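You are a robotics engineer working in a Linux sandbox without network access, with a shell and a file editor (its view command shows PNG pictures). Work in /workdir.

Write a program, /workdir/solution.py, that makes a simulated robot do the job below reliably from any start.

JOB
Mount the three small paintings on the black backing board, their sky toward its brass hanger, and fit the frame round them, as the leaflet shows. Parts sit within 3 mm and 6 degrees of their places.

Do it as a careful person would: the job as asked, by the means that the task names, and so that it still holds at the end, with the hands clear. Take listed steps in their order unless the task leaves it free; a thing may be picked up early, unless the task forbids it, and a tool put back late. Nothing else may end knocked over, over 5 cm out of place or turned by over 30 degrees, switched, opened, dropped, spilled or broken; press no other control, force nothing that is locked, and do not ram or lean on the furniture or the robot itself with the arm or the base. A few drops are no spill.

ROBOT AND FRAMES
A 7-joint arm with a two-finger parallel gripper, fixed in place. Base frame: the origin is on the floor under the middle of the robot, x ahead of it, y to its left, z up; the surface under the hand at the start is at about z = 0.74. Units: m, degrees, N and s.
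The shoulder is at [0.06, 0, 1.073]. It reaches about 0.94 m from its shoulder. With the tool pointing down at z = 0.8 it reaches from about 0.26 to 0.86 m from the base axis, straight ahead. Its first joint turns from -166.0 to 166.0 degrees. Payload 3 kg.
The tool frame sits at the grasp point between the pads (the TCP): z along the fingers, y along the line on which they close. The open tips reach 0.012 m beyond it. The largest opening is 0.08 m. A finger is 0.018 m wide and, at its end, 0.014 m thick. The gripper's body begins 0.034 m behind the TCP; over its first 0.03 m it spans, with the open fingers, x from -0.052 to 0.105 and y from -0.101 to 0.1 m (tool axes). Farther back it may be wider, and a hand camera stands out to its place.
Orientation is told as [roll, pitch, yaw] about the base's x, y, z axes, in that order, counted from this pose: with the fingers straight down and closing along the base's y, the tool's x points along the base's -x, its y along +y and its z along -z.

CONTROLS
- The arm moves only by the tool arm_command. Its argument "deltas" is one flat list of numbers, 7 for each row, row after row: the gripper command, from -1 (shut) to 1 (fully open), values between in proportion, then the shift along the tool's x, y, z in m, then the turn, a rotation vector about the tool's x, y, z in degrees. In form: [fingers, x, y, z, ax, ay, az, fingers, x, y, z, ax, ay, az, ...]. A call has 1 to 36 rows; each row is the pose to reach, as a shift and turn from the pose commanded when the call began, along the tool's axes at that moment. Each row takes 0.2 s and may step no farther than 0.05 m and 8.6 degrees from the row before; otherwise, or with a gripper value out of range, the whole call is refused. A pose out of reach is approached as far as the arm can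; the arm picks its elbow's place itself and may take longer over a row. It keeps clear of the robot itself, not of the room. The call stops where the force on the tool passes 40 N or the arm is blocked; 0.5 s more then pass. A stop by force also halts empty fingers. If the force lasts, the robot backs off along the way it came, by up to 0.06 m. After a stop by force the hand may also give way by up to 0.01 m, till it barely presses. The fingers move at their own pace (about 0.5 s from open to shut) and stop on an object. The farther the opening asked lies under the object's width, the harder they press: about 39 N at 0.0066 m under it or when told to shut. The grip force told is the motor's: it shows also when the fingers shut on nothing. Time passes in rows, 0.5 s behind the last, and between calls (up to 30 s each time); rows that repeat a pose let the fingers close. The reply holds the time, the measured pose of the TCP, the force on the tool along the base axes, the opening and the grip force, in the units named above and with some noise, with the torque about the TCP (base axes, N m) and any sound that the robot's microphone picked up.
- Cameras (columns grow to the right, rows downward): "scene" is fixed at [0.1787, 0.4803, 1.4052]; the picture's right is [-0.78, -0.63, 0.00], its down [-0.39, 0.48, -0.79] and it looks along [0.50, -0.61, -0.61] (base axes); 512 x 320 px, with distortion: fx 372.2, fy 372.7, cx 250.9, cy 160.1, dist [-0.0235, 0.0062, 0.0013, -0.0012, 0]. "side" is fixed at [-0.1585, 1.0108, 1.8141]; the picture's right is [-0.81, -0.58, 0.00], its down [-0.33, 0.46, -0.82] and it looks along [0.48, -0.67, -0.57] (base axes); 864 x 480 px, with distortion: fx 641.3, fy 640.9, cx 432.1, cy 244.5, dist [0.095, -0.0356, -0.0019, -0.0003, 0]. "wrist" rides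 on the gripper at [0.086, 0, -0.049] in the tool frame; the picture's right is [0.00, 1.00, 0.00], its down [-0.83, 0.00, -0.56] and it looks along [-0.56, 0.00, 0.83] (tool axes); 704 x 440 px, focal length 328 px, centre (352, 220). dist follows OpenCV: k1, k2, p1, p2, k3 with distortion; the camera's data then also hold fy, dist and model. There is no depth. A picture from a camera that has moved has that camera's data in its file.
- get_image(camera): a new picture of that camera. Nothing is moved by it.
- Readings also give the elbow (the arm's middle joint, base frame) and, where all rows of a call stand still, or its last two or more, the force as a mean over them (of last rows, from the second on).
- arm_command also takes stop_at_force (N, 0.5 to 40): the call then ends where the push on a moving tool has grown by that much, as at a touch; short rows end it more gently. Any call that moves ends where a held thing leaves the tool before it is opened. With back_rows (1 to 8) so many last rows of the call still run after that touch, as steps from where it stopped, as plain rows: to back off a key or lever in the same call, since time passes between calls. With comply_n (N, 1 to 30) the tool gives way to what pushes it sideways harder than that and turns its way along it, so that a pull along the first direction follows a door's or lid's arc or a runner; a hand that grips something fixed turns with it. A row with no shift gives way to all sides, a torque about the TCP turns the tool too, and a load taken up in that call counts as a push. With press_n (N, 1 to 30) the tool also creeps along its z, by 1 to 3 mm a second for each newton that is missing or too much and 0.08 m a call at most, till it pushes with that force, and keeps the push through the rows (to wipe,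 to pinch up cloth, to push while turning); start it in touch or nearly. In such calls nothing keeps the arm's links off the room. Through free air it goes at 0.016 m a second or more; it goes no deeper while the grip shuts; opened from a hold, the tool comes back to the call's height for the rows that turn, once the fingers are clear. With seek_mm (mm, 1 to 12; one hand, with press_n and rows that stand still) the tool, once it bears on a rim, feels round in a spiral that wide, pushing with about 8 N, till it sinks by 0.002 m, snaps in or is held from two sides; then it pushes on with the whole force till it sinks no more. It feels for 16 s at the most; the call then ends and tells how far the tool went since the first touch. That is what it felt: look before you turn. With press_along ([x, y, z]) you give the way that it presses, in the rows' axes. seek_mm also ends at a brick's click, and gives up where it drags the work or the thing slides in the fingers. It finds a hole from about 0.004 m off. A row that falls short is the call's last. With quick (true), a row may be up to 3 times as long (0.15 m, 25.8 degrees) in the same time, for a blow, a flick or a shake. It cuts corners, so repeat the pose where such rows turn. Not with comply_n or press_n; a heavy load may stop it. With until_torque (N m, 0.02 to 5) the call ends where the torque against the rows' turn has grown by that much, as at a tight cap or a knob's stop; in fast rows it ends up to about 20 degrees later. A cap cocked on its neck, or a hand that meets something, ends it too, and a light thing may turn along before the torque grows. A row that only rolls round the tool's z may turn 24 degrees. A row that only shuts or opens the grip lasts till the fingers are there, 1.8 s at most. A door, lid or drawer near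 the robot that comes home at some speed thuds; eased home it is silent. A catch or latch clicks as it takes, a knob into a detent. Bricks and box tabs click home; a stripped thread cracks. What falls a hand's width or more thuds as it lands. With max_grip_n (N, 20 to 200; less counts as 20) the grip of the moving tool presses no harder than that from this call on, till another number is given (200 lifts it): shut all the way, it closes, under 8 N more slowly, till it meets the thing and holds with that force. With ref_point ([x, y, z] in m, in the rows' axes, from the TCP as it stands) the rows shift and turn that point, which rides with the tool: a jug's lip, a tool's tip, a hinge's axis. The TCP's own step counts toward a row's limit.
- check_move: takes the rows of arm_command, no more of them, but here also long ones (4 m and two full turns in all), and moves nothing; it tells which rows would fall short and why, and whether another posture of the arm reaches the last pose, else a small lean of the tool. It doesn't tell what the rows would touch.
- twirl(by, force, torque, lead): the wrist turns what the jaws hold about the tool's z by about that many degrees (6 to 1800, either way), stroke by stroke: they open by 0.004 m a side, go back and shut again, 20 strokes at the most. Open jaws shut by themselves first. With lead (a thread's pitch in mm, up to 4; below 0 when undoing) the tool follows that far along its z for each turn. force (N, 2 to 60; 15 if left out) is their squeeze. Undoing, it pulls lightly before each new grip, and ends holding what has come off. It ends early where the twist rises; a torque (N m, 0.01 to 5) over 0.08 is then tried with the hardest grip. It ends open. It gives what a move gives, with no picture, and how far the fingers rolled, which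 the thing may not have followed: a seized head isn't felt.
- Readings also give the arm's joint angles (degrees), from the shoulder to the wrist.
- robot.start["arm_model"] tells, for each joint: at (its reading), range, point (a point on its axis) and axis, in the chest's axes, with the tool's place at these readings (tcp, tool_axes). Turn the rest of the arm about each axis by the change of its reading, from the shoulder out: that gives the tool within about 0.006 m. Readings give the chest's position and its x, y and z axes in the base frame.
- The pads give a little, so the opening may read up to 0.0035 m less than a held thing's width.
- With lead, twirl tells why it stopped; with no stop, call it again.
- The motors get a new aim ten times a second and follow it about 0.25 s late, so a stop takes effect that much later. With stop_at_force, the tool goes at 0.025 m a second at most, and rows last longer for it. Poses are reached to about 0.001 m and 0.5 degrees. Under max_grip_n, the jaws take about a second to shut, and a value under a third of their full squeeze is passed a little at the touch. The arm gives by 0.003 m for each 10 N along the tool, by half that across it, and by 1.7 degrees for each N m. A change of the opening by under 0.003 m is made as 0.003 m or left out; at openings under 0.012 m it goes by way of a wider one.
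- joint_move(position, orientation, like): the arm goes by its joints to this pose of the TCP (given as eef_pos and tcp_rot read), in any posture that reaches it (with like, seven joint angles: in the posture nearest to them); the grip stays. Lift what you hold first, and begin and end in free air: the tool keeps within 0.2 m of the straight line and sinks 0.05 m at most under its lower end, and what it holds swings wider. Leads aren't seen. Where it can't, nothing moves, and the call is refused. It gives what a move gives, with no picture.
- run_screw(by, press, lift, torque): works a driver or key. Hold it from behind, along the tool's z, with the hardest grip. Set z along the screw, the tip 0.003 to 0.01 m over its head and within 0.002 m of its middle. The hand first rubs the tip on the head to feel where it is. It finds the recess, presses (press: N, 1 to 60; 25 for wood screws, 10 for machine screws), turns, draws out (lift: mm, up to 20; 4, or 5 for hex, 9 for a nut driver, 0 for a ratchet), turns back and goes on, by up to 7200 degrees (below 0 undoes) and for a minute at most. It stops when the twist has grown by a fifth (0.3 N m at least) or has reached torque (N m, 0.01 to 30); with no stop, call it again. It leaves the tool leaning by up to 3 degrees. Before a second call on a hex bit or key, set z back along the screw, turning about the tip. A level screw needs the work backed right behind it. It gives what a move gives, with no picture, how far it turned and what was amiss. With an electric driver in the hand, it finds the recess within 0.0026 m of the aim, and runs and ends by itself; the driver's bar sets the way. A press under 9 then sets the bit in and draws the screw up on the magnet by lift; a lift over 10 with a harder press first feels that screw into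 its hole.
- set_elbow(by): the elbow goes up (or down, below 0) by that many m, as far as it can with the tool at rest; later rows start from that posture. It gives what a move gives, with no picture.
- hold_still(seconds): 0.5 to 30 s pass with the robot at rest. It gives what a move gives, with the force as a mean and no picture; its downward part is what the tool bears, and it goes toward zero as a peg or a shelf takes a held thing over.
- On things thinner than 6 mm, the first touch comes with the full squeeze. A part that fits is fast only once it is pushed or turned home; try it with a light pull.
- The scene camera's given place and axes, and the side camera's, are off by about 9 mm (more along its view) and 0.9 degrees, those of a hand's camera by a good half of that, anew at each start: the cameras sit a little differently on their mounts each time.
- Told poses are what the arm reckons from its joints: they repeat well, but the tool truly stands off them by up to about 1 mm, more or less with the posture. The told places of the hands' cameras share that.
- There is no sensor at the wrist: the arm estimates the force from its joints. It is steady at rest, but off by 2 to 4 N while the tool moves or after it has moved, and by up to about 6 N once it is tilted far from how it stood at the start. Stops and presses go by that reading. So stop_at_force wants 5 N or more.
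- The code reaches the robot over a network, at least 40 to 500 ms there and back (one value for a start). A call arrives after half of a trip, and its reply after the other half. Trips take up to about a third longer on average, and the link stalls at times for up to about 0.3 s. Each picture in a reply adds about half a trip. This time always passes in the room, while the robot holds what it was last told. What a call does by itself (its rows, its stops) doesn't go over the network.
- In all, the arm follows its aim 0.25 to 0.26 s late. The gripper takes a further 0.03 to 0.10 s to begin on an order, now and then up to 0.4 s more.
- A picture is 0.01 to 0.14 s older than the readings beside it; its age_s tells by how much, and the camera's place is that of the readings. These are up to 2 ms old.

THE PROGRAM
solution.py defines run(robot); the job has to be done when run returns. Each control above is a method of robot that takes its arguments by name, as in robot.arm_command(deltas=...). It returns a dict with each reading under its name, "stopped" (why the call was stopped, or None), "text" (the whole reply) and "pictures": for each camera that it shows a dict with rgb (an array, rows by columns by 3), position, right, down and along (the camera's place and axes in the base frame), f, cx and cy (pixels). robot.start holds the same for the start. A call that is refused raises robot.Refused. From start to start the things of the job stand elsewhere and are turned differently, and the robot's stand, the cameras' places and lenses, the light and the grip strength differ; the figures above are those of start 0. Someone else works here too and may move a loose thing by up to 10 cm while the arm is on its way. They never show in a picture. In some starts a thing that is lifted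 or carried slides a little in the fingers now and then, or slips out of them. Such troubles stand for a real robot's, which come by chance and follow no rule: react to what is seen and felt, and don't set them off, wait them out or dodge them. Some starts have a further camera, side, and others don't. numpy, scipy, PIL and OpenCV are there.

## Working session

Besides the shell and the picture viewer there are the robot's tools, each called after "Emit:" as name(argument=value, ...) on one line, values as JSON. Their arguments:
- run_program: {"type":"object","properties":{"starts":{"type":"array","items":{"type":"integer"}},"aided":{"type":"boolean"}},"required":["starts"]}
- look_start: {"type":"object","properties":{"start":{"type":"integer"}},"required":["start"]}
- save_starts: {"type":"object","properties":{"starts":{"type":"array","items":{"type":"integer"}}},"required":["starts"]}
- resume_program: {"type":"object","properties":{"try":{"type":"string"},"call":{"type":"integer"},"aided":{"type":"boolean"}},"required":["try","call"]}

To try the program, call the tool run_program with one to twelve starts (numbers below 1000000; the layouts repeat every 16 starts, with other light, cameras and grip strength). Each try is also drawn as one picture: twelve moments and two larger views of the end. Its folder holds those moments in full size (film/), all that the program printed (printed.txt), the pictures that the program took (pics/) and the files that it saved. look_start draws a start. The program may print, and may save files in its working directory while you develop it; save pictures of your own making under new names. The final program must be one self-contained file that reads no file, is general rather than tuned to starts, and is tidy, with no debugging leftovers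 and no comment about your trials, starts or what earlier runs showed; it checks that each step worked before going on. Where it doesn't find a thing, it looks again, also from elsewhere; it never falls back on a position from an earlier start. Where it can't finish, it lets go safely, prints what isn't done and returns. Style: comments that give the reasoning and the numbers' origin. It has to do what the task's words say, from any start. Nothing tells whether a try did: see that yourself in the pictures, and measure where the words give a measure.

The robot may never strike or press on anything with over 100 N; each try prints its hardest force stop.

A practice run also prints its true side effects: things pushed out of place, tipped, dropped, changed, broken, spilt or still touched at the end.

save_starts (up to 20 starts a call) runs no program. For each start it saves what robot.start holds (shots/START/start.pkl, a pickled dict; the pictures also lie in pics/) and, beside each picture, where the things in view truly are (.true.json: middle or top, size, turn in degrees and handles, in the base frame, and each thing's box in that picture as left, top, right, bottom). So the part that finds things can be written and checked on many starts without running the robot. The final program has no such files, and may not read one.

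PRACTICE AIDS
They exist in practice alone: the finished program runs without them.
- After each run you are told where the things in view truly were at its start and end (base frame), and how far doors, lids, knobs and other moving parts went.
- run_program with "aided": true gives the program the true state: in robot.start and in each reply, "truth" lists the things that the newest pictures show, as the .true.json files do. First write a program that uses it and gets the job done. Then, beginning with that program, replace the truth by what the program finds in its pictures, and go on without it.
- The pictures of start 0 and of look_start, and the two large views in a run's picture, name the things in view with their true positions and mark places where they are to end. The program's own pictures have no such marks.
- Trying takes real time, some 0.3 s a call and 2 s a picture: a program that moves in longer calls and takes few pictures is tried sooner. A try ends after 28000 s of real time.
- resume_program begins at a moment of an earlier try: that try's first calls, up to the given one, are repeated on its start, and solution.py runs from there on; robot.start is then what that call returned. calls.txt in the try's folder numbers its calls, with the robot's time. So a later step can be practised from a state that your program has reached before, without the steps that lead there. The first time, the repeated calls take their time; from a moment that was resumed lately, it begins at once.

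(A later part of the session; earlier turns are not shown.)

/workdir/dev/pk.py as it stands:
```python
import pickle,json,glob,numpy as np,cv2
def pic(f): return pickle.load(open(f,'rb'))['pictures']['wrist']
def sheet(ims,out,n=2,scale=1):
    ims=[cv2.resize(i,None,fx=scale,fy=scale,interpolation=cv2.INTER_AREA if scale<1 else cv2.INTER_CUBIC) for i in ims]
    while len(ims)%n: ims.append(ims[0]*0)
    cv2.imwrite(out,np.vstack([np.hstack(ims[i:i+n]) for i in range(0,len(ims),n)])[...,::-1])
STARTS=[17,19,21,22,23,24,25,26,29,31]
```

```bash
cd /workdir && cat src/b_vision.py
```

```text
# --------------------------------------------------------------------------- pictures

def ramp(value, zero, one):
    return np.clip((value - zero) / (one - zero), 0, 1)


def colour_cues(rgb):
    """How well (0 to 1) each pixel fits each cue; `rgb` is 1, 1, 1 on the bare table.

    Ratios of the channels hardly change with light and shade. With u = log(R/G) and
    v = log(G/B), the hue v/u is 0.75 on a tray, 1.1 to 1.5 on wood and 2.7 on gilt. Grey
    things lie at (u, v) = (0.08, -0.03), the green hill at (-0.6, 0.7), the boat's sky at
    v = -0.35 and the sea at v = -0.7. The board is 0.43 times as bright as the table.
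    """
    log = np.log(rgb + 0.01)
    u, v, bright = log[..., 0] - log[..., 1], log[..., 1] - log[..., 2], rgb.max(-1)
    hue = v / np.maximum(u, 0.05)
    neutral = ramp(np.hypot(u - 0.06, v + 0.02), 0.24, 0.14)
    yellowish = ramp(hue, 0.88, 1.05) * ramp(v, 0.12, 0.22) * ramp(u, -0.05, 0.03)
    cue = {
        "wood": yellowish * ramp(u, 0.6, 0.5),
        "gilt": yellowish * ramp(hue, 1.6, 2.0),
        "grey": neutral * ramp(bright, 0.2, 0.35),
        "black": neutral * ramp(bright, 0.68, 0.55),
        "tray": ramp(hue, 1.05, 0.88) * ramp(hue, 0.3, 0.5) * ramp(u, 0.15, 0.25),
        "table": ramp(np.hypot(u, v), 0.12, 0.06) * ramp(bright, 0.35, 0.5),
        "paper": neutral * ramp(u, 0.03, 0.07) * ramp(bright, 0.6, 0.8),
        "green": ramp(u, -0.15, -0.3) * ramp(v, 0.2, 0.35),
        "warm": yellowish * ramp(bright, 0.7, 0.9),
        "sky": ramp(v, -0.12, -0.2) * ramp(v, -0.58, -0.48) * ramp(u, 0.1, 0.0),
        "sea": ramp(v, -0.48, -0.58) * ramp(u, 0.0, -0.15),
    }
    cue["paint"] = np.minimum(cue["green"] + cue["warm"] + cue["sky"] + cue["sea"], 1)
    return np.stack([cue[name] for name in CUES], -1).astype(np.float32)


def finger_corners(gap, side):
    """A finger in the tool frame: 18 x 14 mm at its tip, thicker toward the gripper's body."""
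    corners = np.r_[grid((-9, 9), (0, 14), (12,)), grid((-11, 11), (0, 27), (-34,))] * MM
    return (corners + (0, gap / 2, 0)) * (1, side, 1)


def pose_of_picture(picture):
    axes = np.c_[picture["right"], picture["down"], picture["along"]]
    pose = shift(*picture["position"])
    pose[:3, :3] = Rotation.from_matrix(axes).as_matrix()
    return pose


class Camera:
    """What is common to all wrist pictures: the mounting and the colour of the table."""

    def __init__(self, picture, tool):
        self.told_mount = inv(tool) @ pose_of_picture(picture)
        self.error = np.eye(4)  # from the told pose to the true one
        self.calibrated = False
        self.table = None

    def balance(self, picture):
        """The table fills most of a wide view, so the median is its colour."""
        self.table = np.median(picture["rgb"].reshape(-1, 3), axis=0).astype(np.float32)


class View:
    """One wrist picture."""

    def __init__(self, camera, picture, gap):
        self.camera, self.focal = camera, picture["f"]
        self.centre = np.array([picture["cx"], picture["cy"]]) - 0.5  # pixel centres at integers
        self.told = pose_of_picture(picture)
        self.tool = self.told @ inv(camera.told_mount)
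        rgb = picture["rgb"].astype(np.float32) / camera.table
        self.cues = colour_cues(cv2.GaussianBlur(rgb, (0, 0), 0.7))
        # Edges are measured with the gamma undone, else the lens's blur widens bright things.
        self.light = cv2.GaussianBlur(rgb ** 2.2, (0, 0), 0.7)
        self.open = np.zeros(rgb.shape[:2], np.float32)  # 1 where no finger is in the way
        self.open[3:-3, 3:-3] = 1
        for side in (-1, 1):
            self.open[self.outline(carry(self.tool, finger_corners(gap, side)), 6)] = 0

    @property
    def pose(self):
        return self.told @ self.camera.error

    def pixels(self, points):
        seen = carry(inv(self.pose), points)
        depth = np.maximum(seen[..., 2:], 0.005)  # what lies behind lands far outside the picture
        return (seen[..., :2] / depth * self.focal + self.centre).astype(np.float32)

    def outline(self, points, grow=0):
        """The mask of the points' convex hull, grown by so many pixels."""
        hull = np.round(cv2.convexHull(self.pixels(points)) * 8).astype(np.int32)
        mask = cv2.fillConvexPoly(np.zeros(self.open.shape, np.uint8), hull, 1, shift=3)
        if grow:
            cv2.polylines(mask, [hull], True, 1, 2 * grow, shift=3)
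        return mask > 0

    def cue(self, name):
        return np.ascontiguousarray(self.cues[..., CUES.index(name)])

    def shows(self, points, things=()):
        """Which points are in the picture, behind neither a finger nor a (model, pose) thing."""
        shown = sample(self.open, self.pixels(points)) > 0.99
        for model, pose in things:
            eye, local = carry(inv(pose), self.pose[:3, 3]), carry(inv(pose), points[shown])
            shown[shown] = ~np.any([solid.hides(eye, local) for solid in model.solids], axis=0)
        return shown


def sample(image, pixels):
    flat_pixels = pixels.reshape(len(pixels), -1, 2).astype(np.float32)
    values = cv2.remap(image, flat_pixels, None, cv2.INTER_LINEAR)
    return values.reshape(pixels.shape[:-1] + image.shape[2:])


# --------------------------------------------------------------------------- finding

def search(views, pattern, area, floor, known=(), count=1, cell=4 * MM, turn_step=5):
    """The best places for a colour pattern in area = (x0, x1, y0, y1), as (score, flat pose).

    The pictures are mapped onto level planes, in which the pattern is tried at every cell and
    turn. A perfect match scores 1. The `known` things are left out of the pictures.
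    """
    pad = int(max(np.hypot(x, y) for x, y, *_ in pattern) * MM / cell) + 1
    xs = np.arange(area[0] - pad * cell, area[1] + pad * cell, cell)
    ys = np.arange(area[2] - pad * cell, area[3] + pad * cell, cell)
    plans = {}
    for z in {mark[2] for mark in pattern}:
        plane = np.stack(np.meshgrid(xs, ys, floor + z * MM, indexing="ij"), -1)[:, :, 0]
        # Taken 3 mm lower, so that known things whose tops lie in the plane are left out too.
        shown = [view.shows(plane - 3 * MM * UP, known) for view in views]
        for cue in {mark[3] for mark in pattern if mark[2] == z}:
            total = sum(mask * sample(view.cue(cue), view.pixels(plane))
                        for view, mask in zip(views, shown))
            plans[z, cue] = (total + 0.005) / (sum(shown) + 0.01)  # unseen counts as a half
    nx, ny = len(xs) - 2 * pad, len(ys) - 2 * pad
    best, best_yaw = np.full((nx, ny), -1e3), np.zeros((nx, ny))
    places = np.array([(x, y, 0) for x, y, *_ in pattern]) * MM / cell
    for yaw in np.arange(0, 360, turn_step):
        score = np.zeros((nx, ny), np.float32)
        cells = np.round(carry(turn("z", yaw), places)).astype(int) + pad
        for (i, j, _), (_, _, z, cue, weight) in zip(cells, pattern):
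            score += weight * plans[z, cue][i:i + nx, j:j + ny]
        best_yaw[score > best] = yaw
        best = np.maximum(best, score)
    best /= sum(max(mark[4], 0) for mark in pattern)
    found, near = [], int(20 * MM / cell)
    for _ in range(count):
        i, j = np.unravel_index(best.argmax(), best.shape)
        found.append((best[i, j], flat(xs[i + pad], ys[j + pad], floor, best_yaw[i, j])))
        best[max(i - near, 0):i + near + 1, max(j - near, 0):j + near + 1] = -1e3
    return found


def find_edges(view, model, pose, things, radius):
    """Look for the model's edges within `radius` (m) of where `pose` puts them.

    Creases between faces of one colour are easily mistaken; they are used only when close.
    Returns the model's points in view, the pixels found, the edges' normals in the picture,
    and which of the points met an edge at all.
    """
    eye = view.pose[:3, 3]
    sight = carry(inv(pose), eye) - model.points
    distance = np.linalg.norm(sight, axis=1)
    scale = view.focal / distance  # pixels per metre
    # How wide (pixels) the faces beside each edge look, taking them as deep as their solid is
    # high. A face under 4 pixels is a sliver in shade; the edge of its wide neighbour shows.
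    facing = np.einsum("nfk,nk->nf", model.normals, sight) / distance[:, None]
    widths = facing * (model.depths * scale)[:, None]
    sliver = 4 * model.creased
    front = widths.argmax(1)
    outline = (widths.min(1) < sliver) | (model.cues[:, 0] != model.cues[:, 1])
    use = ((widths.max(1) > sliver) | (facing.max(1) > 0.5)) & (outline | (model.creased & (radius < 2.5 * MM)))
    use &= (model.spans * scale > 4) & (model.spans > radius)  # else it can't be told apart
    points = carry(pose, model.points)
    pixels = view.pixels(points)
    use &= view.shows(points, things)
    along = view.pixels(carry(pose, model.points + MM * model.tangents)) - pixels
    use &= np.linalg.norm(along, axis=1) > 0.25 * scale * MM
    if not use.any():
        return np.zeros((0, 3)), np.zeros((0, 2)), np.zeros((0, 2)), np.zeros(0, bool)

    index = np.flatnonzero(use)
    pixels, along, front, outline = pixels[use], along[use], front[use], outline[use]
    along /= np.linalg.norm(along, axis=1, keepdims=True)
    # The normal points away from the face that is turned most to the camera.
    normal = np.c_[-along[:, 1], along[:, 0]] * (1 - 2 * front[:, None])

    reach = max(2.0, radius * np.median(scale[use]))
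    offsets = np.arange(-np.ceil(reach) - 2, np.ceil(reach) + 2.1, 0.5)
    line = pixels[:, None] + offsets[:, None] * normal[:, None]
    colour = np.mean([sample(view.light, line + k * along[:, None]) for k in (-1.5, 0, 1.5)], 0)
    rise = np.linalg.norm(colour[:, 6:-2] - colour[:, 2:-6], axis=-1)
    contrast = rise / (2.2 * np.sqrt(colour[:, 4:-4].max(-1) + 0.01))  # as the eye would rate it
    # An edge counts by its contrast, if the right colour lies inside it. On an outline it
    # counts less if the same colour lies outside too: that would be wood grain or a brush stroke.
    own = np.zeros(line.shape[:2], np.float32)
    for cue in np.unique(model.cues[index, front]):
        rows = model.cues[index, front] == cue
        own[rows] = sample(view.cue(CUES[cue]), line[rows])
    inside, outside = own[:, :-8], own[:, 8:]
    offsets = offsets[4:-4]
    merit = np.sqrt(contrast) * (0.1 + inside) * (1 - 0.7 * outside * outline[:, None])
    merit *= np.exp(-0.5 * (offsets / reach) ** 2) * (sample(view.open, line)[:, 4:-4] > 0.99)
    peak = np.zeros_like(merit, bool)
    peak[:, 1:-1] = (rise[:, 1:-1] >= rise[:, :-2]) & (rise[:, 1:-1] > rise[:, 2:])
    at = np.clip((merit * peak).argmax(1), 1, len(offsets) - 2)
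    rows = np.arange(len(index))
    before, top, after = (rise[rows, at + k] for k in (-1, 0, 1))
    met = peak[rows, at] & (contrast[rows, at] > 0.04) & (inside[rows, at] > 0.2)  # grain: 0.02
    offset = offsets[at] + 0.25 * (before - after) / np.minimum(before - 2 * top + after, -1e-6)
    return model.points[index], pixels + offset[:, None] * normal, normal, met


def slack(shifts, turns):
    """How far (mm, degrees) a pose may be from its first guess, along the thing's own axes."""
    return np.r_[np.broadcast_to(shifts, 3) * MM, np.radians(np.broadcast_to(turns, 3))]


def lying(pose, across, up, tilt, yaw):
    """The slack of a thing that rests on something, whichever of its faces is down."""
    upward = pose[2, :3] ** 2
    return slack(across + (up - across) * upward, tilt + (yaw - tilt) * upward)


# `hits` counts the edge points that were met within a pixel or 0.6 mm, `share` is their share.
Fit = collections.namedtuple("Fit", "pose hits share")


def fit(views, model, guess, spread, others=(), radius=8 * MM, riders=(), calibrate=False):
    """Move the model until its edges lie on those in the pictures (Gauss-Newton, robust).

    `others` are things that may hide it, `riders` things that sit on it and move with it.
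    With `calibrate`, the camera's mounting error is fitted along with the pose.
    """
    pose, camera = guess.copy(), views[0].camera
    error_before = camera.error
    firm = 1 / np.r_[spread, slack(10, 1.5) if calibrate else slack(1e-6, 1e-6)] ** 2
    members = [(model, np.eye(4)), *riders]
    radii = [radius]
    while radii[-1] > 0.7 * MM:
        radii.append(radii[-1] * 0.6)
    for radius in radii + radii[-1:]:
        things = [(member, pose @ place) for member, place in members] + list(others)
        edges = [(view, place, *find_edges(view, member, pose @ place, things, radius))
                 for view in views for member, place in members]
        for _ in range(4):
            slopes, misses, hits, weights = [], [], [], []
            for view, place, points, pixels, normal, met in edges:
                points, to_camera = carry(place, points), inv(view.pose) @ pose
                seen = carry(to_camera, points)
                scale = view.focal / seen[:, 2]
                miss = ((seen[:, :2] * scale[:, None] + view.centre - pixels) * normal).sum(1)
                slope = scale[:, None] * np.c_[normal, -(normal * seen[:, :2]).sum(1) / seen[:, 2]]
                own = slope @ to_camera[:3, :3]
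                slopes.append(np.c_[own, np.cross(points, own), -slope, np.cross(slope, seen)])
                misses.append(miss)
                hits.append(met & (np.abs(miss) < np.maximum(1, 0.6 * MM * scale)))
                weights.append(met / (1 + (miss / np.maximum(0.5, 0.35 * radius * scale)) ** 2))
            slope, miss, hit, weight = map(np.concatenate, (slopes, misses, hits, weights))
            off = np.r_[untwist(inv(guess) @ pose), untwist(inv(error_before) @ camera.error)]
            step = -np.linalg.solve((slope.T * weight) @ slope + np.diag(firm),
                                    slope.T @ (weight * miss) + firm * off)
            pose = pose @ twist(step[:6])
            if calibrate:
                camera.error = camera.error @ twist(step[6:])
    return Fit(pose, hit.sum(), hit.sum() / max(len(hit), 20))


def likeness(views, model, pose, known=()):
    """How well (0 to 1) the colours on a part's faces are those of its markings."""
    points, normals, cues, wanted = map(np.array, zip(*model.markings))
    right, seen = np.zeros(len(points)), np.zeros(len(points))
    for view in views:
        sight = carry(inv(pose), view.pose[:3, 3]) - points
        facing = (sight * normals).sum(1) > 0.2 * np.linalg.norm(sight, axis=1)
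        pixels = view.pixels(carry(pose, points))
        shown = facing & view.shows(carry(pose, points), known)
        for cue in set(cues):
            right += (cues == cue) * shown * (1 - np.abs(sample(view.cue(cue), pixels) - wanted))
        seen += shown
    # The few marks that want a colour weigh as much as the many that forbid it.
    return np.mean([right[group].sum() / seen[group].sum()
                    for group in (wanted, ~wanted) if seen[group].sum() > 2] or [0])


def is_it(views, model, pose, known=()):
    """Whether the part at the pose is this one, the right way round, and no other painting."""
    rivals = [likeness(views, other, pose @ turn("z", yaw), known)
              for other in PAINTINGS for yaw in (0, 180) if model in PAINTINGS]
    return likeness(views, model, pose, known) >= max(rivals + [0.7])


def attitudes(model, guess):
    """The ways a part may lie where its pattern was found."""
    if model in PAINTINGS:
        return [guess]
    poses = []
    for yaw, roll in itertools.product((0, 180), (0, 90, -90, 180)):
        middle = (model.width if roll % 180 else model.height) / 2
        poses.append(guess @ flat(0, 0, middle, yaw) @ turn("x", roll) @ shift(z=-model.height / 2))
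    return poses


def find_parts(views, model, area, known, floor=TRAY_TOP, cell=4 * MM, count=5):
    """The fits of all parts of one kind in the area that are not yet known, the best first."""
    fits = []
    for score, guess in search(views, model.pattern, area, floor, known, count, cell):
        taken = list(known) + [(model, found.pose) for found in fits]
        if score < 0.55 or occupied(guess[:3, 3] + 10 * MM * UP, taken):
            continue
        tries = [fit(views, model, pose, lying(pose, 10, 4, 3, 8), known, 12 * MM)
                 for pose in attitudes(model, guess)]
        best = max(tries, key=lambda f: f.share + 0.5 * likeness(views, model, f.pose, known))
        best = fit(views, model, best.pose, slack(10, 8), known, 4 * MM)
        if (best.share > 0.6 and is_it(views, model, best.pose, known)
                and not occupied(model.middle(best.pose), taken)):
            fits.append(best)
    return sorted(fits, key=lambda found: -found.share)
```

```bash
cd /workdir && cat src/d_job.py
```

```text
# --------------------------------------------------------------------------- the job

WORK_AREA = (0.25, 0.98, -0.75, 0.75)  # all that the arm can reach of the table
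CLEAR = TABLE + 0.05  # nothing on the table but the leaflet stands higher than 37 mm
TROUBLES = 14  # so many setbacks are put up with before the job is given up

# A way to take a part: the tool's pose in the part's frame, and the opening to come down with.
Grasp = collections.namedtuple("Grasp", "cost tool gap")


def grasps(model):
    """All the ways to take a part across its width, with what speaks against each."""
    painting = model in PAINTINGS
    reach = model.length / 2 - (19 if painting else 30) * MM  # the pads stay off corners and mitres
    # A seated moulding stands only 10 mm above the paintings, and the inner finger has to stay
    # in that step. The deeper grasp is for moving a moulding to a better place.
    depths = (12 * MM,) if painting else (8.5 * MM, 16 * MM)
    alongs = np.linspace(-reach, reach, 5 if model is SHORT else 9)
    for along, flip, lean, depth, play in itertools.product(
            alongs, (0, 180), (0, -8, 8, -16, 16, -25, 25, -35, -45), depths, (6 * MM, 3 * MM)):
        tip = FINGERTIP * np.cos(np.radians(lean)) + 9 * MM * np.sin(np.radians(abs(lean)))
        tool = flat(along, 0, model.height - depth + tip, flip) @ turn("y", lean) @ DOWN
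        cost = abs(lean) / 15 + abs(along) / model.length * 3 + (play < 5 * MM) * 0.5
        if abs(lean) > 16 and depth < 10 * MM:
            continue  # only a corner of each pad would hold
        yield Grasp(cost, tool, model.width + 2 * play)


def seen_free(views, points, masks):
    """For each point, whether some picture shows free ground behind it."""
    return np.max([sample(mask * view.open, view.pixels(points))
                   for view, mask in zip(views, masks)], axis=0) > 0.5


class Job:
    def __init__(self, robot):
        self.arm = Arm(robot)
        self.board = None  # the board's pose
        self.leaflet = None  # the leaflet's pose
        self.seated = set()  # the steps whose parts have been seen in their places
        self.loose = []  # (model, pose) of the parts that lie about
        self.wide = []  # the latest wide views
        self.hold = None  # the pose of the held part in the tool's frame
        self.failed = []  # tool poses at which a grasp has failed

    # ---- what is where

    def riders(self):
        return [STEPS[step] for step in sorted(self.seated)]

    def assembly(self):
        return [(BOARD, self.board)] + [(model, self.board @ at) for model, at in self.riders()]

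    def meets_assembly(self, points):
        """Which points lie in the board, its pegs or a seated part, or within 1 mm of the board."""
        local = carry(inv(self.board), points)
        return occupied(local, self.riders()) | np.any(
            [solid.holds(local, 1.5 * MM) for solid in BOARD.solids], axis=0)

    def held(self, view):
        return [(self.arm.load, view.tool @ self.hold)] if self.arm.load else []

    def clear_of_leaflet(self, tool):
        points = np.r_[BODY, finger_corners(0.08, 1), finger_corners(0.08, -1)]
        if self.arm.load:
            points = np.r_[points, carry(self.hold, self.arm.load.corners)]
        return self.leaflet is None or not LEAFLET.holds(
            carry(inv(self.leaflet @ LEAFLET_AXES) @ tool, points), 12 * MM).any()

    def go(self, goal):
        """Move through free air. If the leaflet is in the way, turn nearer to the robot."""
        start = self.arm.tool
        for back in (0, 0.06, 0.12, 0.18, 0.24):
            stops = [shift(-back) @ start, shift(-back) @ goal, goal] if back else [goal]
            if all(self.clear_of_leaflet(pose) for a, b in zip([start] + stops, stops)
                   for pose in between(a, b, np.linspace(0.05, 1, 20))):
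                for stop in stops:
                    self.arm.move(stop)
                return
        raise Trouble("the leaflet is in the way")

    def look_at(self, target, distance, down, turn_by=0):
        """A picture of the target; from nearer the robot if the arm can't get there."""
        outward = turn("z", azimuth(target))[:3, 0]
        for back in (0, 0.02, -0.02, 0.04, -0.04, 0.06, -0.06, 0.09, -0.09, 0.12, 0.16, 0.2):
            tool = aim(target - back * outward, distance, azimuth(target) + turn_by, down)
            if reachable(tool) and self.clear_of_leaflet(tool):
                self.go(tool)
                break
        return self.arm.look()

    def look_twice(self, target, distance, apart_by):
        """Two views, apart both along and across the line of sight: each edge gets its height."""
        across = turn("z", azimuth(target))[:3, 1] * apart_by / 2
        return [self.look_at(target - across, distance, 52),
                self.look_at(target + across, distance, 84)]

    def find_board(self, views):
        """Search the whole table for the board, with whatever sits on it by now."""
        pattern = [mark for mark in BOARD.pattern
                   if not occupied(np.array([*mark[:2], 17]) * MM, self.riders(), 6 * MM)]
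        for model, at in self.riders():
            pattern += [(*np.round(carry(at, np.array(mark[:3]) * MM) / MM)[:2], mark[2] + 9,
                         *mark[3:]) for mark in model.pattern if mark[4] > 0]
        (score, guess), = search(views, pattern, WORK_AREA, TABLE)
        # The height is left free, as the camera may not be calibrated yet.
        found = fit(views, BOARD, guess, lying(guess, 20, 5, 0.5, 10), (), 12 * MM, self.riders())
        if score > 0.7 and found.share > 0.6:
            self.board = flat(*found.pose[:2, 3], TABLE, yaw_of(found.pose))
            return True
        return False

    def seek_board(self):
        for x, y in ((0.64, 0), (0.62, -0.3), (0.62, 0.3), (0.48, 0)):
            self.go(aim((x, y, TABLE), 0.55, 0, 72))
            picture = self.arm.picture()
            if self.arm.camera.table is None:
                self.arm.camera.balance(picture)
            view = View(self.arm.camera, picture, self.arm.gap)
            if self.find_board([view]):
                return view
        raise Trouble("the backing board was not found")

    def track_board(self, views, hidden=(), radius=5 * MM):
        """Refit the board near its last pose; tells whether it was still there.

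        Mouldings sit on their pegs within 0.4 mm and count as part of the board. Paintings have
        1.2 mm of play, so they only hide it.
        """
        guess = flat(*self.board[:2, 3], TABLE, yaw_of(self.board))
        paintings = [part for part in self.assembly() if part[0] in PAINTINGS]
        found = fit(views, BOARD, guess, lying(guess, 3, 0.05, 0.01, 1), [*hidden, *paintings],
                    radius, [part for part in self.riders() if part[0] not in PAINTINGS])
        if found.share > 0.6:
            self.board = found.pose
        return found.share > 0.6

    def find_leaflet(self, views):
        x, y = self.board[:2, 3]
        (score, pose), = search(views, LEAFLET_PATTERN, (x, x + 0.35, y - 0.25, y + 0.25), TABLE,
                                turn_step=2)
        if score > 0.5:
            self.leaflet = pose

    def calibrate(self):
        """Find how the camera really sits: seen from all round, the board must stay put.

        Views on one circle can't tell a turn of the camera from a turn of the board, so the far
        view is used as well, and the near ones aim beside the board's middle.
        """
        camera = self.arm.camera
        views = [self.seek_board()]
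        self.find_leaflet(views)
        views += [self.look_at(self.board[:3, 3] + (0, side, 0), 0.25, down, by) for by, down, side
                  in ((-90, 56, -0.04), (180, 66, 0.04), (90, 56, -0.04), (0, 75, 0.04))]
        pose = self.board
        for radius in (20 * MM, 4 * MM):
            pose = fit(views, BOARD, pose, lying(pose, 20, 0.02, 0.01, 5), (), radius,
                       calibrate=True).pose
        if min(fit([view], BOARD, pose, slack(0.01, 0.01), (), MM).share for view in views) < 0.5:
            camera.error = np.eye(4)
            raise Trouble("the board moved while the camera was calibrated")
        self.board, camera.calibrated = pose, True

    def survey(self, wanted):
        """Find the loose parts; if the wanted one doesn't show, look closer, patch by patch."""
        x, y = self.board[:2, 3]
        self.wide = [self.look_at((x + 0.01, y + side, TABLE), 0.5, 72) for side in (-0.27, 0.27)]
        self.find_leaflet(self.wide)
        self.loose = []
        for model in (*PAINTINGS, LONG, SHORT):
            self.loose += [(model, found.pose) for found in
                           find_parts(self.wide, model, WORK_AREA, self.assembly() + self.loose)]
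        patches = [(x, y)] + [(px, y + dy) for dy in (-0.2, -0.45, 0.2, 0.45) for px in (0.45, 0.72)]
        for px, py in patches:
            if any(model is wanted for model, _ in self.loose):
                return
            views = [self.look_at((px, py + side, TABLE), 0.3, down)
                     for side, down in ((-0.05, 60), (0.05, 76))]
            area = (px - 0.2, px + 0.2, py - 0.2, py + 0.2)
            for floor in TRAY_TOP + np.array([0, 14, 28]) * MM:  # it may lie on other parts
                fits = find_parts(views, wanted, area, self.assembly() + self.loose, floor, 3 * MM)
                self.loose += [(wanted, found.pose) for found in fits]
        if not any(model is wanted for model, _ in self.loose):
            raise Trouble(f"no loose {wanted.name} was found")

    def inspect(self, step):
        """Measure which parts sit in their places, up to and including this step."""
        steps = self.seated | set(range(step + 1))
        for apart_by in (0.12, -0.12, 0.16):
            views = self.look_twice(self.board[:3, 3] + 0.015 * UP, 0.25, apart_by)
            expected = [(STEPS[i][0], self.board @ STEPS[i][1]) for i in steps - self.seated]
            if not self.track_board(views, expected, 10 * MM):
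                self.seek_board()
                continue
            sitting = {i for i in steps if self.sits(i, views, steps)}
            if sitting >= self.seated or apart_by > 0.12:  # a seated part gets a second look
                self.seated = sitting
                return
        raise Trouble("the board could not be measured")

    def sits(self, step, views, steps):
        model, seat = STEPS[step]
        others = [(BOARD, self.board)] + [(STEPS[i][0], self.board @ STEPS[i][1])
                                          for i in steps - {step}]
        found = fit(views, model, self.board @ seat, slack(3, 3), others, 3 * MM)
        error = inv(self.board @ seat) @ found.pose
        # The job allows 3 mm and 6 degrees. Down on its block or pegs, a part is within 1.2 mm
        # and 3 degrees; if it isn't down, one end at least stands 7 mm too high.
        raised = (carry(error, model.corners) - model.corners)[:, 2].max()
        return (found.share > 0.55 and raised < 3 * MM and np.hypot(*error[:2, 3]) < 2.7 * MM
                and abs(yaw_of(error)) < 5 and is_it(views, model, found.pose, others))

    # ---- taking a part

    def can_mount(self, step, hold):
        """Whether the hand, holding the part so, has the reach and room to seat it."""
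        model, seat = STEPS[step]
        tool = self.board @ seat @ inv(hold)
        ends = carry(hold, model.corners)[:, 0]
        # One end has to be in the picture, which stops 88 mm from the TCP, to fix it lengthwise.
        # And the pads, 9 mm to either side of the TCP, have to lie wholly on the part.
        if not (9 * MM < ends.max() < 88 * MM and ends.min() < -9 * MM):
            return False
        hand = np.r_[finger_points(model.width + 8 * MM), BODY]
        early = shift(z=1.5 * MM) @ tool  # it may be let go that much above its seat
        return (reachable(tool) and tilt_of(tool @ DOWN) < 20
                and not self.meets_assembly(carry(early, hand)).any())

    def choose_grasp(self, step, pose, views):
        """The best grasp of the part at `pose`; one that can also mount it, if there is one."""
        model = STEPS[step][0]
        # Wood and paint mark what is in the way, except where the exact shape is known.
        exact = [carry(at, thing.corners) for thing, at in [(model, pose)] + self.assembly()]
        masks = [np.max([1 - np.maximum(view.cue("wood"), view.cue("paint"))]
                        + [view.outline(corners, 1) for corners in exact], axis=0) for view in views]
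        choices = []
        for grasp in grasps(model):
            tool = pose @ grasp.tool
            if not (reachable(tool) and reachable(shift(z=0.05) @ tool)
                    and self.clear_of_leaflet(tool)):
                continue
            points = carry(tool, np.r_[finger_points(grasp.gap), finger_points(grasp.gap + 3 * MM),
                                       BODY])
            if points[:, 2].min() < TRAY_TOP + 1.5 * MM - 6 * MM * (pose[2, 3] < TABLE + 3 * MM):
                continue
            low = points[points[:, 2] < max(CLEAR - 12 * MM, points[:, 2].min() + 0.01)]
            blocked = (~seen_free(views, low, masks) | self.meets_assembly(low)).sum()
            cost = grasp.cost + min(0.5 * blocked, 10) + 0.02 * blocked
            cost += abs(wrist_turn(tool) - 45) / 300
            cost += 3 * sum(np.all(np.less(apart(tool, other), (8 * MM, 12))) for other in self.failed)
            if not self.can_mount(step, inv(grasp.tool)):
                cost += 6 - 100 * (model.height - grasp.tool[2, 3])  # then the deeper the better
            choices.append(grasp._replace(cost=cost))
        for grasp in sorted(choices, key=lambda choice: choice.cost)[:12]:
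            if self.arm.can_go(shift(z=0.05) @ pose @ grasp.tool, pose @ grasp.tool):
                return grasp
        raise Trouble(f"the {model.name} is out of reach")

    def examine(self, model, pose):
        """Two close views from either side of a loose part; it may have been moved meanwhile."""
        for _ in range(3):
            middle = model.middle(pose)
            views = self.look_twice(middle, 0.3 if model is LONG else 0.22, 0.1)
            x, y = middle[:2]
            fits = find_parts(views, model, (x - 0.13, x + 0.13, y - 0.13, y + 0.13),
                              self.assembly() + [part for part in self.loose if part[0] is not model],
                              max(carry(pose, model.corners)[:, 2].min(), TRAY_TOP), 3 * MM)
            if not fits:
                break
            moved, pose = min(((apart(found.pose, pose)[0], found.pose) for found in fits),
                              key=lambda pair: pair[0])
            if moved < 0.04:
                return pose, views
        raise Trouble(f"the {model.name} is not where it was")

    def take(self, step, pose, views):
        """Grip the part and lift it clear."""
        model, arm = STEPS[step][0], self.arm
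        grasp = self.choose_grasp(step, pose, views)
        self.go(shift(z=0.05) @ pose @ grasp.tool)
        view = arm.look()
        others = self.assembly() + self.loose
        if fit([view], model, pose, slack(0.5, 0.5), others, 2 * MM).share < 0.6:
            raise Trouble(f"the {model.name} has been moved")
        pose = fit(views + [view], model, pose, slack(3, 3), others, 2 * MM).pose
        tool = pose @ grasp.tool
        arm.open_to(grasp.gap)
        arm.move(pose @ shift(z=0.022) @ grasp.tool)
        self.failed.append(tool)
        if arm.feel(tool, step=3 * MM) and apart(arm.tool, tool)[0] > 2.5 * MM:
            raise Trouble(f"the fingers met something beside the {model.name}")
        arm.open_to(0)
        if abs(arm.gap - model.width + 0.7 * MM) > 2 * MM:  # the pads give by 0.7 mm
            raise Trouble(f"the grip on the {model.name} reads {arm.gap / MM:.0f} mm")
        self.failed.pop()
        arm.load, self.hold = model, inv(grasp.tool)
        self.lift()
        self.measure_hold(arm.look())

    def lift(self):
        """Straight up, until the part and the hand are above all that lies about."""
        points = np.r_[carry(self.hold, self.arm.load.corners), BODY]
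        self.arm.rise(max(CLEAR - carry(self.arm.tool, points)[:, 2].min(), 2 * MM))

    def measure_hold(self, view):
        """See how the part sits in the fingers; it can only slide and swing between the pads."""
        model, spread = self.arm.load, slack((6, 1, 4), (1, 6, 1))
        best = fit([view], model, view.tool @ self.hold, spread, self.assembly(), 3 * MM)
        if best.share < 0.8:
            guesses = [view.tool @ shift(x * MM, 0, z * MM) @ turn("y", swing) @ self.hold
                       for x in (0, -8, 8, -16, 16) for z in (0, 4) for swing in (0, -8, 8, -18, 18)]
            fits = [fit([view], model, guess, spread, self.assembly(), 5 * MM) for guess in guesses]
            # By hits, not share alone: a pose with its end out of the picture has little to miss.
            rival = max(fits, key=lambda found: found.hits * found.share)
            if rival.hits * rival.share > 1.15 * best.hits * best.share:
                best = rival
        if best.share < 0.5:
            raise Trouble(f"the {model.name} can't be made out in the fingers")
        self.hold = inv(view.tool) @ best.pose

    # ---- putting it down

    def set_aside(self):
        """Lay the held part on free, level ground from where it can be taken for mounting."""
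        model, arm = self.arm.load, self.arm
        x, y = model.length / 2 + 0.02, model.width / 2 + 0.03  # with room for the fingers
        footprint = grid(np.linspace(-x, x, 15), np.linspace(-y, y, 7), (0,))
        grounds = [(TABLE, [view.cue("table") for view in self.wide]),
                   (TRAY_TOP, [view.cue("tray") for view in self.wide])]
        here = arm.tool @ self.hold
        choices = []
        for x, y, yaw, (floor, masks) in itertools.product(
                np.arange(0.4, 0.71, 0.03), np.arange(-0.51, 0.52, 0.03), range(0, 360, 30), grounds):
            place = flat(x, y, floor, yaw)
            tool = place @ inv(self.hold)
            if np.hypot(x, y) < 0.72 and reachable(tool) and self.clear_of_leaflet(tool):
                hand = carry(tool, BODY)
                points = np.r_[carry(place, footprint), hand[hand[:, 2] < CLEAR - 12 * MM]]
                distance, angle = way_length(arm.tool, tool)
                awkward = abs((yaw - azimuth((x, y)) + 45) % 180 - 90) / 400
                choices.append((distance + angle / 600 + awkward
                                + 0.05 * (~seen_free(self.wide, points, masks)).sum(), place))
        for _, place in sorted(choices, key=lambda choice: choice[0])[:12]:
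            above = shift(z=max(CLEAR, here[2, 3]) - place[2, 3]) @ place @ inv(self.hold)
            if arm.can_go(above, place @ inv(self.hold)):
                self.go(above)
                self.measure_hold(arm.look())
                arm.move(shift(z=0.02) @ place @ inv(self.hold))
                self.let_go()
                return place
        raise Trouble(f"there is no room to lay the {model.name} down")

    def let_go(self):
        """Lower the held part until it rests on whatever is below, and open."""
        arm = self.arm
        low = carry(arm.tool @ self.hold, arm.load.corners)[:, 2].min()
        if low > CLEAR + 0.01:
            arm.rise(CLEAR - low)
            low = CLEAR
        arm.feel(shift(z=TABLE - 2 * MM - low) @ arm.tool, 6, 2 * MM)
        self.release()

    def release(self):
        self.arm.open_to(self.arm.gap + 8 * MM)
        self.arm.rise(0.05)

    def line_up(self, step, offset):
        """Bring the part to an offset from its seat, measuring it and the board in one picture."""
        arm, seat = self.arm, STEPS[step][1]
        for _ in range(4):
            if not self.can_mount(step, self.hold):
                return False
            self.go(self.board @ seat @ offset @ inv(self.hold))
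            view = arm.look()
            self.measure_hold(view)
            if not self.track_board([view], self.held(view)):
                raise Trouble("the board is not where it was")
            distance, angle = apart(view.tool @ self.hold, self.board @ seat @ offset)
            if distance < 2 * MM and angle < 1.5:
                return self.can_mount(step, self.hold)
        return False

    def mount(self, step):
        """Seat the held part and let go; False if it has to be taken anew for that."""
        model, seat = STEPS[step]
        arm = self.arm
        # A short moulding comes down 4 mm outside its place, clear of the long ones' mitres.
        outside = -4 * MM if model is SHORT else 0
        # The parts drop in from about 1.2 mm off. If one catches, the next try is aimed beside.
        for x, y in ((0, 0), (0, 0), (0, 1), (0, -1), (1, 0), (-1, 0)):
            if not (self.line_up(step, shift(0, outside, CLEAR - TABLE - PLATE_TOP))
                    and self.line_up(step, shift(0, outside, PEG_HEIGHT + 4 * MM))):
                break
            goal = self.board @ seat @ shift(x * MM, y * MM) @ inv(self.hold)
            arm.move(shift(z=PEG_HEIGHT + 2 * MM) @ goal)
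            arm.feel(shift(z=-1.5 * MM) @ goal)
            # A part that has caught on a peg or block stands 7 mm high at that end, so at least
            # half of that in its middle. It may have swung in the fingers, so it is measured anew.
            self.measure_hold(arm.look())
            if (arm.tool @ self.hold)[2, 3] < TABLE + PLATE_TOP + 2.5 * MM:
                self.release()
                return True
            self.lift()
        self.lift()
        return False

    # ---- the whole

    def do_step(self, step):
        model, seat = STEPS[step]
        if not any(kind is model for kind, _ in self.loose):
            self.survey(model)
        # Of two like mouldings, take the one that lies upright and nearer to this seat.
        index = min((i for i, (kind, _) in enumerate(self.loose) if kind is model), key=lambda i: (
            tilt_of(self.loose[i][1]) > 45, apart(self.loose[i][1], self.board @ seat)[0]))
        pose = self.loose.pop(index)[1]
        for _ in range(4):
            self.arm.open_to(0.08)
            if self.arm.elbow < 1.2:
                self.arm.raise_elbow()
            pose, views = self.examine(model, pose)
            if tilt_of(pose) > 45:
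                pose = self.stand_up(model, pose, views)
                continue
            self.take(step, pose, views)
            if self.mount(step):
                break
            pose = self.set_aside()
        self.arm.open_to(0.08)
        self.inspect(step)
        if step not in self.seated:
            raise Trouble(f"the {model.name} does not sit in its place")

    def stand_up(self, model, pose, views):
        raise Trouble(f"the {model.name} lies on its side")

    def free_hand(self):
        """After a setback: lay down what is held, open without sweeping anything away, rise."""
        arm = self.arm
        if arm.load:
            try:
                self.lift()
                self.set_aside()
            except Trouble:
                if arm.load:
                    self.let_go()
        elif arm.tool[2, 3] < CLEAR + 0.02:
            arm.open_to(arm.gap + 4 * MM)
            arm.rise(0.05)
        arm.open_to(0.08)

    def open_steps(self):
        return [step for step in range(len(STEPS)) if step not in self.seated]

    def work(self):
        for troubles in range(TROUBLES):
            try:
                self.free_hand()
                if not self.arm.camera.calibrated:
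                    self.calibrate()
                elif self.open_steps():
                    self.loose = []
                    self.inspect(self.open_steps()[0])
                while self.open_steps():
                    self.do_step(self.open_steps()[0])
                return
            except Trouble as trouble:
                print(f"Setback: {trouble}.")


def run(robot):
    job = Job(robot)
    job.work()
    try:
        job.free_hand()
        job.go(aim((0.55, 0, TABLE), 0.4, 0, 56))
    except Trouble as trouble:
        print(f"Could not draw the hand back: {trouble}.")
    for step in job.open_steps():
        print(f"Not done: the {STEPS[step][0].name} is not in its place.")
    if not job.open_steps():
        print("Done: the paintings and the frame sit in their places.")
```

```bash
cd /workdir && cat src/z_debug.py dev/rp.py dev/lib.py; cat dev/rolltest.py; ls runs | tail -20; ls dev
```

```text
# ======== DEV ONLY ========
import time as _t, pickle as _pk, traceback as _tb
_print = print
_LOG = open('log.txt', 'w'); _N = [0, 0, 0.0]; _VIEWS = []
def log(*a): _print(f'[{_N[0]} t{_N[2]:.0f}]', *a, file=_LOG, flush=True)
def print(*a): _print(f'[{_N[0]}]', *a); log('PRINT', *a)
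def show(T): return f'({T[0,3]*1e3:.1f},{T[1,3]*1e3:.1f},{T[2,3]*1e3:.1f}) y{yaw_of(T):.1f} t{tilt_of(T):.1f}'
def rel(T): u = untwist(T); return f'{np.round(u[:3]*1e3,1)} {np.round(np.degrees(u[3:]),1)}'
class _Robot:
    def __init__(s, r): s.r = r; s.start = r.start; s.Refused = r.Refused
    def __getattr__(s, n):
        def f(**k):
            o = getattr(s.r, n)(**k); _N[0] += 1; _N[2] = o.get('time_s', _N[2])
            if n == 'arm_command':
                log('  arm', len(k['deltas'])//7, {a: b for a, b in k.items() if a != 'deltas'} or '', o['eef_pos'], o['tcp_rot'], 'F', o['contact_force'], 'gap', o['finger_gap'], o['stopped'] or '', 'elbow z', o['elbow'][2], [l for l in o['text'].split('\n') if 'sound' in l or 'reach' in l] or '')
            elif n == 'set_elbow': log('  elbow', o['elbow'], o['eef_pos'])
            elif n == 'check_move' and 'every row' not in o['text']: log('  check', o['text'][:300].replace('\n', ' '))
            return o
        return f
_vi = View.__init__
def _v(s, camera, picture, gap):
    _vi(s, camera, picture, gap); s.n = _N[0]
    _pk.dump(dict(picture=picture, gap=gap, error=camera.error, table=camera.table, mount=camera.told_mount), open(f'v{s.n:03d}.pkl', 'wb'))
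View.__init__ = _v
_fit = fit; _FITS = []
def fit(views, model, guess, spread, others=(), radius=8*MM, riders=(), calibrate=False):
    f = _fit(views, model, guess, spread, others, radius, riders, calibrate)
    _FITS.append(dict(call=_N[0], views=[v.n for v in views], model=model.name, guess=guess, spread=spread, radius=radius, pose=f.pose, share=f.share, others=[(m.name, p) for m, p in others], riders=[(m.name, p) for m, p in riders]))
    if (radius < 11*MM and not (radius == 5*MM and model is not BOARD)) or model is BOARD: log(f'    fit#{len(_FITS)-1}', model.name[:6], [v.n for v in views], f'{f.share:.2f} {f.hits}', show(f.pose), 'd', rel(inv(guess) @ f.pose))
    return f
def _wrap(name, after=None):
    g = getattr(Job, name)
    def f(s, *a):
        log('>', name, *[x.name if isinstance(x, Model) else x for x in a if isinstance(x, (int, Model))]); r = g(s, *a)
        if after: log('<', name, after(s, r, *a))
        return r
    setattr(Job, name, f)
_wrap('calibrate', lambda s, r: f'cam {rel(s.arm.camera.error)} board {show(s.board)} leaflet {show(s.leaflet)}')
_wrap('survey', lambda s, r, w: '; '.join(m.name[:6] + show(p) for m, p in s.loose))
_wrap('inspect', lambda s, r, st: f'{sorted(s.seated)} board {show(s.board)}')
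_wrap('choose_grasp', lambda s, r, *a: f'cost {r.cost:.1f} {rel(r.tool @ DOWN)} gap {r.gap}')
_wrap('measure_hold', lambda s, r, v: rel(inv(s.hold) @ DOWN @ (turn('z', 180) if s.hold[0, 0] > 0 else np.eye(4))) + ' part ' + show(v.tool @ s.hold))
for _n in ('examine', 'take', 'mount', 'set_aside', 'do_step', 'seek_board', 'stand_up'): _wrap(_n)
_run = run
def run(robot):
    t0 = _t.process_time()
    try: _run(_Robot(robot))
    except Exception: print(_tb.format_exc())
    finally: _pk.dump(_FITS, open('fits.pkl', 'wb')); print(f'time {_N[2]:.0f} cpu {_t.process_time()-t0:.0f}')
"""replay helpers: rp.py RUN fitno... -> /tmp/a.png"""
from lib import *
BY={m.name:m for m in (BOARD,*PAINTINGS,LONG,SHORT)}
def rundir(r): return glob.glob(f'/workdir/runs/{r}*')[0]
def lv(r,n):
    d=pickle.load(open(f'{rundir(r)}/v{n:03d}.pkl','rb')); c=Camera.__new__(Camera); c.error=d['error']; c.table=d['table']; c.told_mount=d['mount']; c.calibrated=True
    v=View(c,d['picture'],d['gap']); v.raw=d['picture']['rgb']; v.n=n; return v
def fits(r): return pickle.load(open(f'{rundir(r)}/fits.pkl','rb'))
def th(l): return [(BY[n],p) for n,p in l]
def refit(r,k):
    F=fits(r)[k]; V=[lv(r,n) for n in F['views']]
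    return V,F,fit(V,BY[F['model']],F['guess'],F['spread'],th(F['others']),F['radius'],th(F['riders']))
def ovl(r,k,scale=1):
    V,F,f=refit(r,k); print(k,F['model'],F['views'],round(F['share'],2),'now',round(f.share,2),show(f.pose))
    return [draw(v,[(BY[F['model']],f.pose)]+[(m,f.pose@p) for m,p in th(F['riders'])],scale,others=th(F['others'])) for v in V]
if __name__=='__main__':
    ims=[]
    for a in sys.argv[2:]:
        ims+=[lv(sys.argv[1],int(a[1:])).raw] if a[0]=='v' else ovl(sys.argv[1],int(a))
    sheet(ims,'/tmp/a.png',3 if len(ims)>4 else 2,.9 if len(ims)>4 else 1.2)
import sys,glob,pickle,json,time,types,numpy as np,cv2
sys.path.insert(0,'/workdir/dev')
from pk import pic,sheet,STARTS
src=''.join(open(f).read() for f in sorted(glob.glob('/workdir/src/[a-y]_*.py')))
open('/tmp/main.py','w').write(src)
sys.path.insert(0,'/tmp')
import importlib, main as S
from main import *
def newcam(s):
    p=pic(f'/workdir/runs/006_start{s}/first.pkl')
    tool=np.eye(4); al=np.array([-0.5605,0,0.8281]); M=shift(0.086,0,-0.049); M[:3,:3]=np.c_[[0,1,0],np.cross(al,[0,1,0]),al]
    c=Camera(p,pose_of_picture(p)@inv(M)); c.balance(p); return c
def view(c,f,gap=0.08):
    p=pic(f); v=View(c,p,gap); v.raw=p['rgb']; return v
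def draw(v,things,scale=2,im=None,dots=True,others=()):
    im=cv2.resize(v.raw,None,fx=scale,fy=scale,interpolation=cv2.INTER_CUBIC) if im is None else im
    for m,T in things:
        P,px,n,met=find_edges(v,m,T,list(things)+list(others),0.6*MM)
        if not len(P): continue
        uv=v.pixels(carry(T,P)); miss=((uv-px)*n).sum(1)
        for a,k,e in zip(uv,met,miss):
            cv2.circle(im,tuple(int(x) for x in ((a+.5)*scale-.5)*16),20,(0,255,0) if k and abs(e)<1 else (255,0,255),-1,cv2.LINE_AA,4)
    return im
def show(T): return f'({T[0,3]*1e3:.1f},{T[1,3]*1e3:.1f},{T[2,3]*1e3:.1f}) yaw {yaw_of(T):.1f} tilt {tilt_of(T):.1f}'
CAL=pickle.load(open('/workdir/dev/cal.pkl','rb'))
def calcam(s):
    c=newcam(s); c.error=CAL[s]; return c
def truth(s,prefix=('part','cal','survey')):
    d=json.load(open(f'/workdir/runs/006_start{s}/data.json')); out={}
    for t in d['truth']:
        if t['view'].startswith(prefix): out[t['name'],tuple(t['centre'])]=t
    return list(out.values())
MODEL={'light':LIGHTHOUSE,'sunse':SUNSET,'saili':BOAT,'long ':LONG,'short':SHORT}
def true_parts(s):
    return [(MODEL[t['name'][:5]],flat(*t['centre'],t['yaw'])@shift(z=-MODEL[t['name'][:5]].height/2),t['tilt']) for t in truth(s) if t['name'][:5] in MODEL]
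import numpy as np, cv2, pickle, json
from scipy.spatial.transform import Rotation as Rot
R0=np.diag([-1.,1,-1])
def rot_of(rpy): return Rot.from_euler('xyz',rpy,degrees=True).as_matrix()@R0
def rpy_of(R): return Rot.from_matrix(R@R0.T).as_euler('xyz',degrees=True)
class Arm:
    def __init__(s,robot):
        s.r=robot; s.last=robot.start; s.p=np.array(robot.start['eef_pos']); s.R=rot_of(robot.start['tcp_rot']); s.g=1.0; s.n=0
    def go(s,p,R=None,g=None,step=0.04,astep=7,hold=0,**kw):
        p=np.array(p,float); R=s.R if R is None else R
        if g is not None: s.g=g
        while True:
            d=s.R.T@(p-s.p); rv=Rot.from_matrix(s.R.T@R).as_rotvec(degrees=True)
            n=max(1,int(np.ceil(max(np.linalg.norm(d)/step,np.linalg.norm(rv)/astep))))
            m=min(n,36-hold)
            rows=[[s.g,*(d*(i+1)/n),*(rv*(i+1)/n)] for i in range(m)]
            rows+= [rows[-1]]*hold
            o=s.r.arm_command(deltas=[float(x) for r in rows for x in r],**kw); s.last=o
            s.p=s.p+s.R@(d*m/n); s.R=s.R@Rot.from_rotvec(rv*m/n,degrees=True).as_matrix()
            e=np.array(o['eef_pos'])-s.p
            print('go',np.round(s.p,4),'err',np.round(e*1000,1),'rot',o['tcp_rot'],'F',o['contact_force'],'gap',o['finger_gap'],o['grasp_force'],o['stopped'],list(o['pictures']), o['time_s'])
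            if o['stopped'] or np.linalg.norm(e)>0.005:
                s.p=np.array(o['eef_pos']); s.R=rot_of(o['tcp_rot']); print(o['text']); return o
            if m==n: return o
    def cam(s,target,dist,yaw,down):
        # camera looks at target from dist; down = angle of view below horizontal
        R=rot_of([0,down-55.9,yaw])
        al=R@np.array([-0.5605,0,0.8281])
        c=np.array(target)-al*dist
        return s.go(c-R@np.array([0.086,0,-0.049]),R)
    def snap(s,name,cam='wrist'):
        o=s.r.get_image(camera=cam)
        pickle.dump(o,open(name+'.pkl','wb'))
        cv2.imwrite(name+'.png',o['pictures'][cam]['rgb'][:,:,::-1])
        return o
def run(robot):
    import io,contextlib
    a=Arm(robot); up=np.array([0,0,1.]); L=[]
    def pick(o): return min([t for t in o['truth'] if t['name'].startswith('short')],key=lambda t:np.hypot(t['centre'][0]-.42,t['centre'][1]+.3))
    def truth(n): return pick(a.snap(n))
    def roll(name,t,p1,p2,s0,sg):
        c=t['centre']; h=round(t['foot_top_z'][1]-0.74,3); w=0.046-h
        yw=np.radians(t['yaw']); e=np.array([np.sin(yw),-np.cos(yw),0]); e*=np.sign(e[1])*sg
        ax=np.cross(up,e); y=np.degrees(np.arctan2(e[1]*sg,e[0]*sg))-90
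        piv=np.array([c[0]-.0003,c[1]-.0005,0.74])+e*w/2
        Q=lambda th: Rot.from_rotvec(ax*th,degrees=True).as_matrix()
        dep=s0+w*np.tan(np.radians(p1)); g=w*np.cos(np.radians(p1))+dep*np.sin(np.radians(p1))
        def hand(th,rho,gap,dep=dep,lift=0):
            return piv+Q(th)@(-e*w+up*(h-dep))+Q(rho)@(e*gap/2+up*0.0115)+up*lift, Q(rho)@rot_of([0,0,y])
        S=[f'{name} h={h} p1={p1} p2={p2} s={s0}:']
        def path(tag,P,grip):
            a.g=grip
            o=robot.arm_command(deltas=[float(x) for p,R in P for x in (a.g,*(a.R.T@(p-a.p)),*Rot.from_matrix(a.R.T@R).as_rotvec(degrees=True))]); a.p,a.R=P[-1]; q=pick(o)
            S.append(f"| {tag}: t{q['tilt']} x{(np.array(q['centre'])-c)@e*1e3:.0f} ez{(o['eef_pos'][2]-a.p[2])*1e3:.1f} F{o['contact_force'][2]} g{o['finger_gap']*1e3:.1f}")
            if o['stopped']: a.p=np.array(o['eef_pos']); a.R=rot_of(o['tcp_rot']); S.append('STOP')
        a.go(*hand(0,-p1,g,lift=0.06),g=0.036/.04-1); a.snap(name); a.go(*hand(0,-p1,g),step=0.01)
        path('shut',[hand(0,-p1,g)]*3,-1)
        T=p1+p2
        path('roll',[hand(th,th-p1,g,lift=0.006) for th in np.linspace(0,T,14)],-1)
        path('down',[hand(T,p2,g,lift=l) for l in np.linspace(0.005,0.0005,5)],-1); a.snap(name+'_tilt','scene'); a.snap(name+'_w')
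        G=g+0.003
        path('open',[hand(T,p2,G,lift=0.0005)]*3,G/.04-1)
        path('unroll',[hand(T,r,G,lift=0.0005) for r in np.linspace(p2,0,12)],a.g)
        path('push',[hand(th,0,G,dep=d) for th,d in zip(np.linspace(T,68,14),np.linspace(dep,1e-3,14))],a.g)
        a.go(a.p+0.07*up); t=truth(name+'_end'); L.append(' '.join(S)+f"=> {t['tilt']} {t['yaw']} {t['centre']}"); return t
    with contextlib.redirect_stdout(io.StringIO()):
        c=[0.592,-0.496]; y=-3
        for k in range(4):
            a.go([c[0],c[1],0.83],rot_of([0,0,y]),g=0.1); t=truth('look'); c=t['centre']; y=(t['yaw']+90)%180-90
            a.go([c[0],c[1],0.83],rot_of([0,0,y])); a.go([c[0],c[1],0.760],step=0.015); o=a.go(a.p,g=-1,hold=2); a.go([c[0],c[1],0.81])
            if o['finger_gap']<0.015: continue
            o=a.go([0.40,-0.2,0.81],rot_of([0,0,0])); L.append(o['stopped'])
            if o['stopped'] or o['finger_gap']<0.015: continue
            a.go([0.40,-0.2,0.7603],step=0.01); a.go(a.p,g=0,hold=2); a.go([0.40,-0.2,0.85]); t=truth('set'); break
        for i,(p1,p2,s0) in enumerate([(0,31,.007),(10,31,.005),(18,30,.004),(0,34,.006)]):
            if t['foot_top_z'][1]>0.763: t=roll('back%d'%i,t,15,30,.005,-1)
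            t=roll('r%d'%i,t,p1,p2,s0,1)
    for l in L: print(l)
006_start26
006_start29
006_start31
007_start31
008_start31
009_start31
010_start31
011_start31
012_start31
013_start31
014_start32
015_start33
015_start34
015_start35
015_start36
016_start33
017_start33
017_start37
017_start38
017_start39
base0.py
build.sh
cal.pkl
cal0.pkl
collect.py
colours.pkl
lg.sh
lib.py
meas.py
mont.py
pk.py
rolltest.py
rp.py
t_cal.py
t_close.py
t_dims.py
t_survey.py
```

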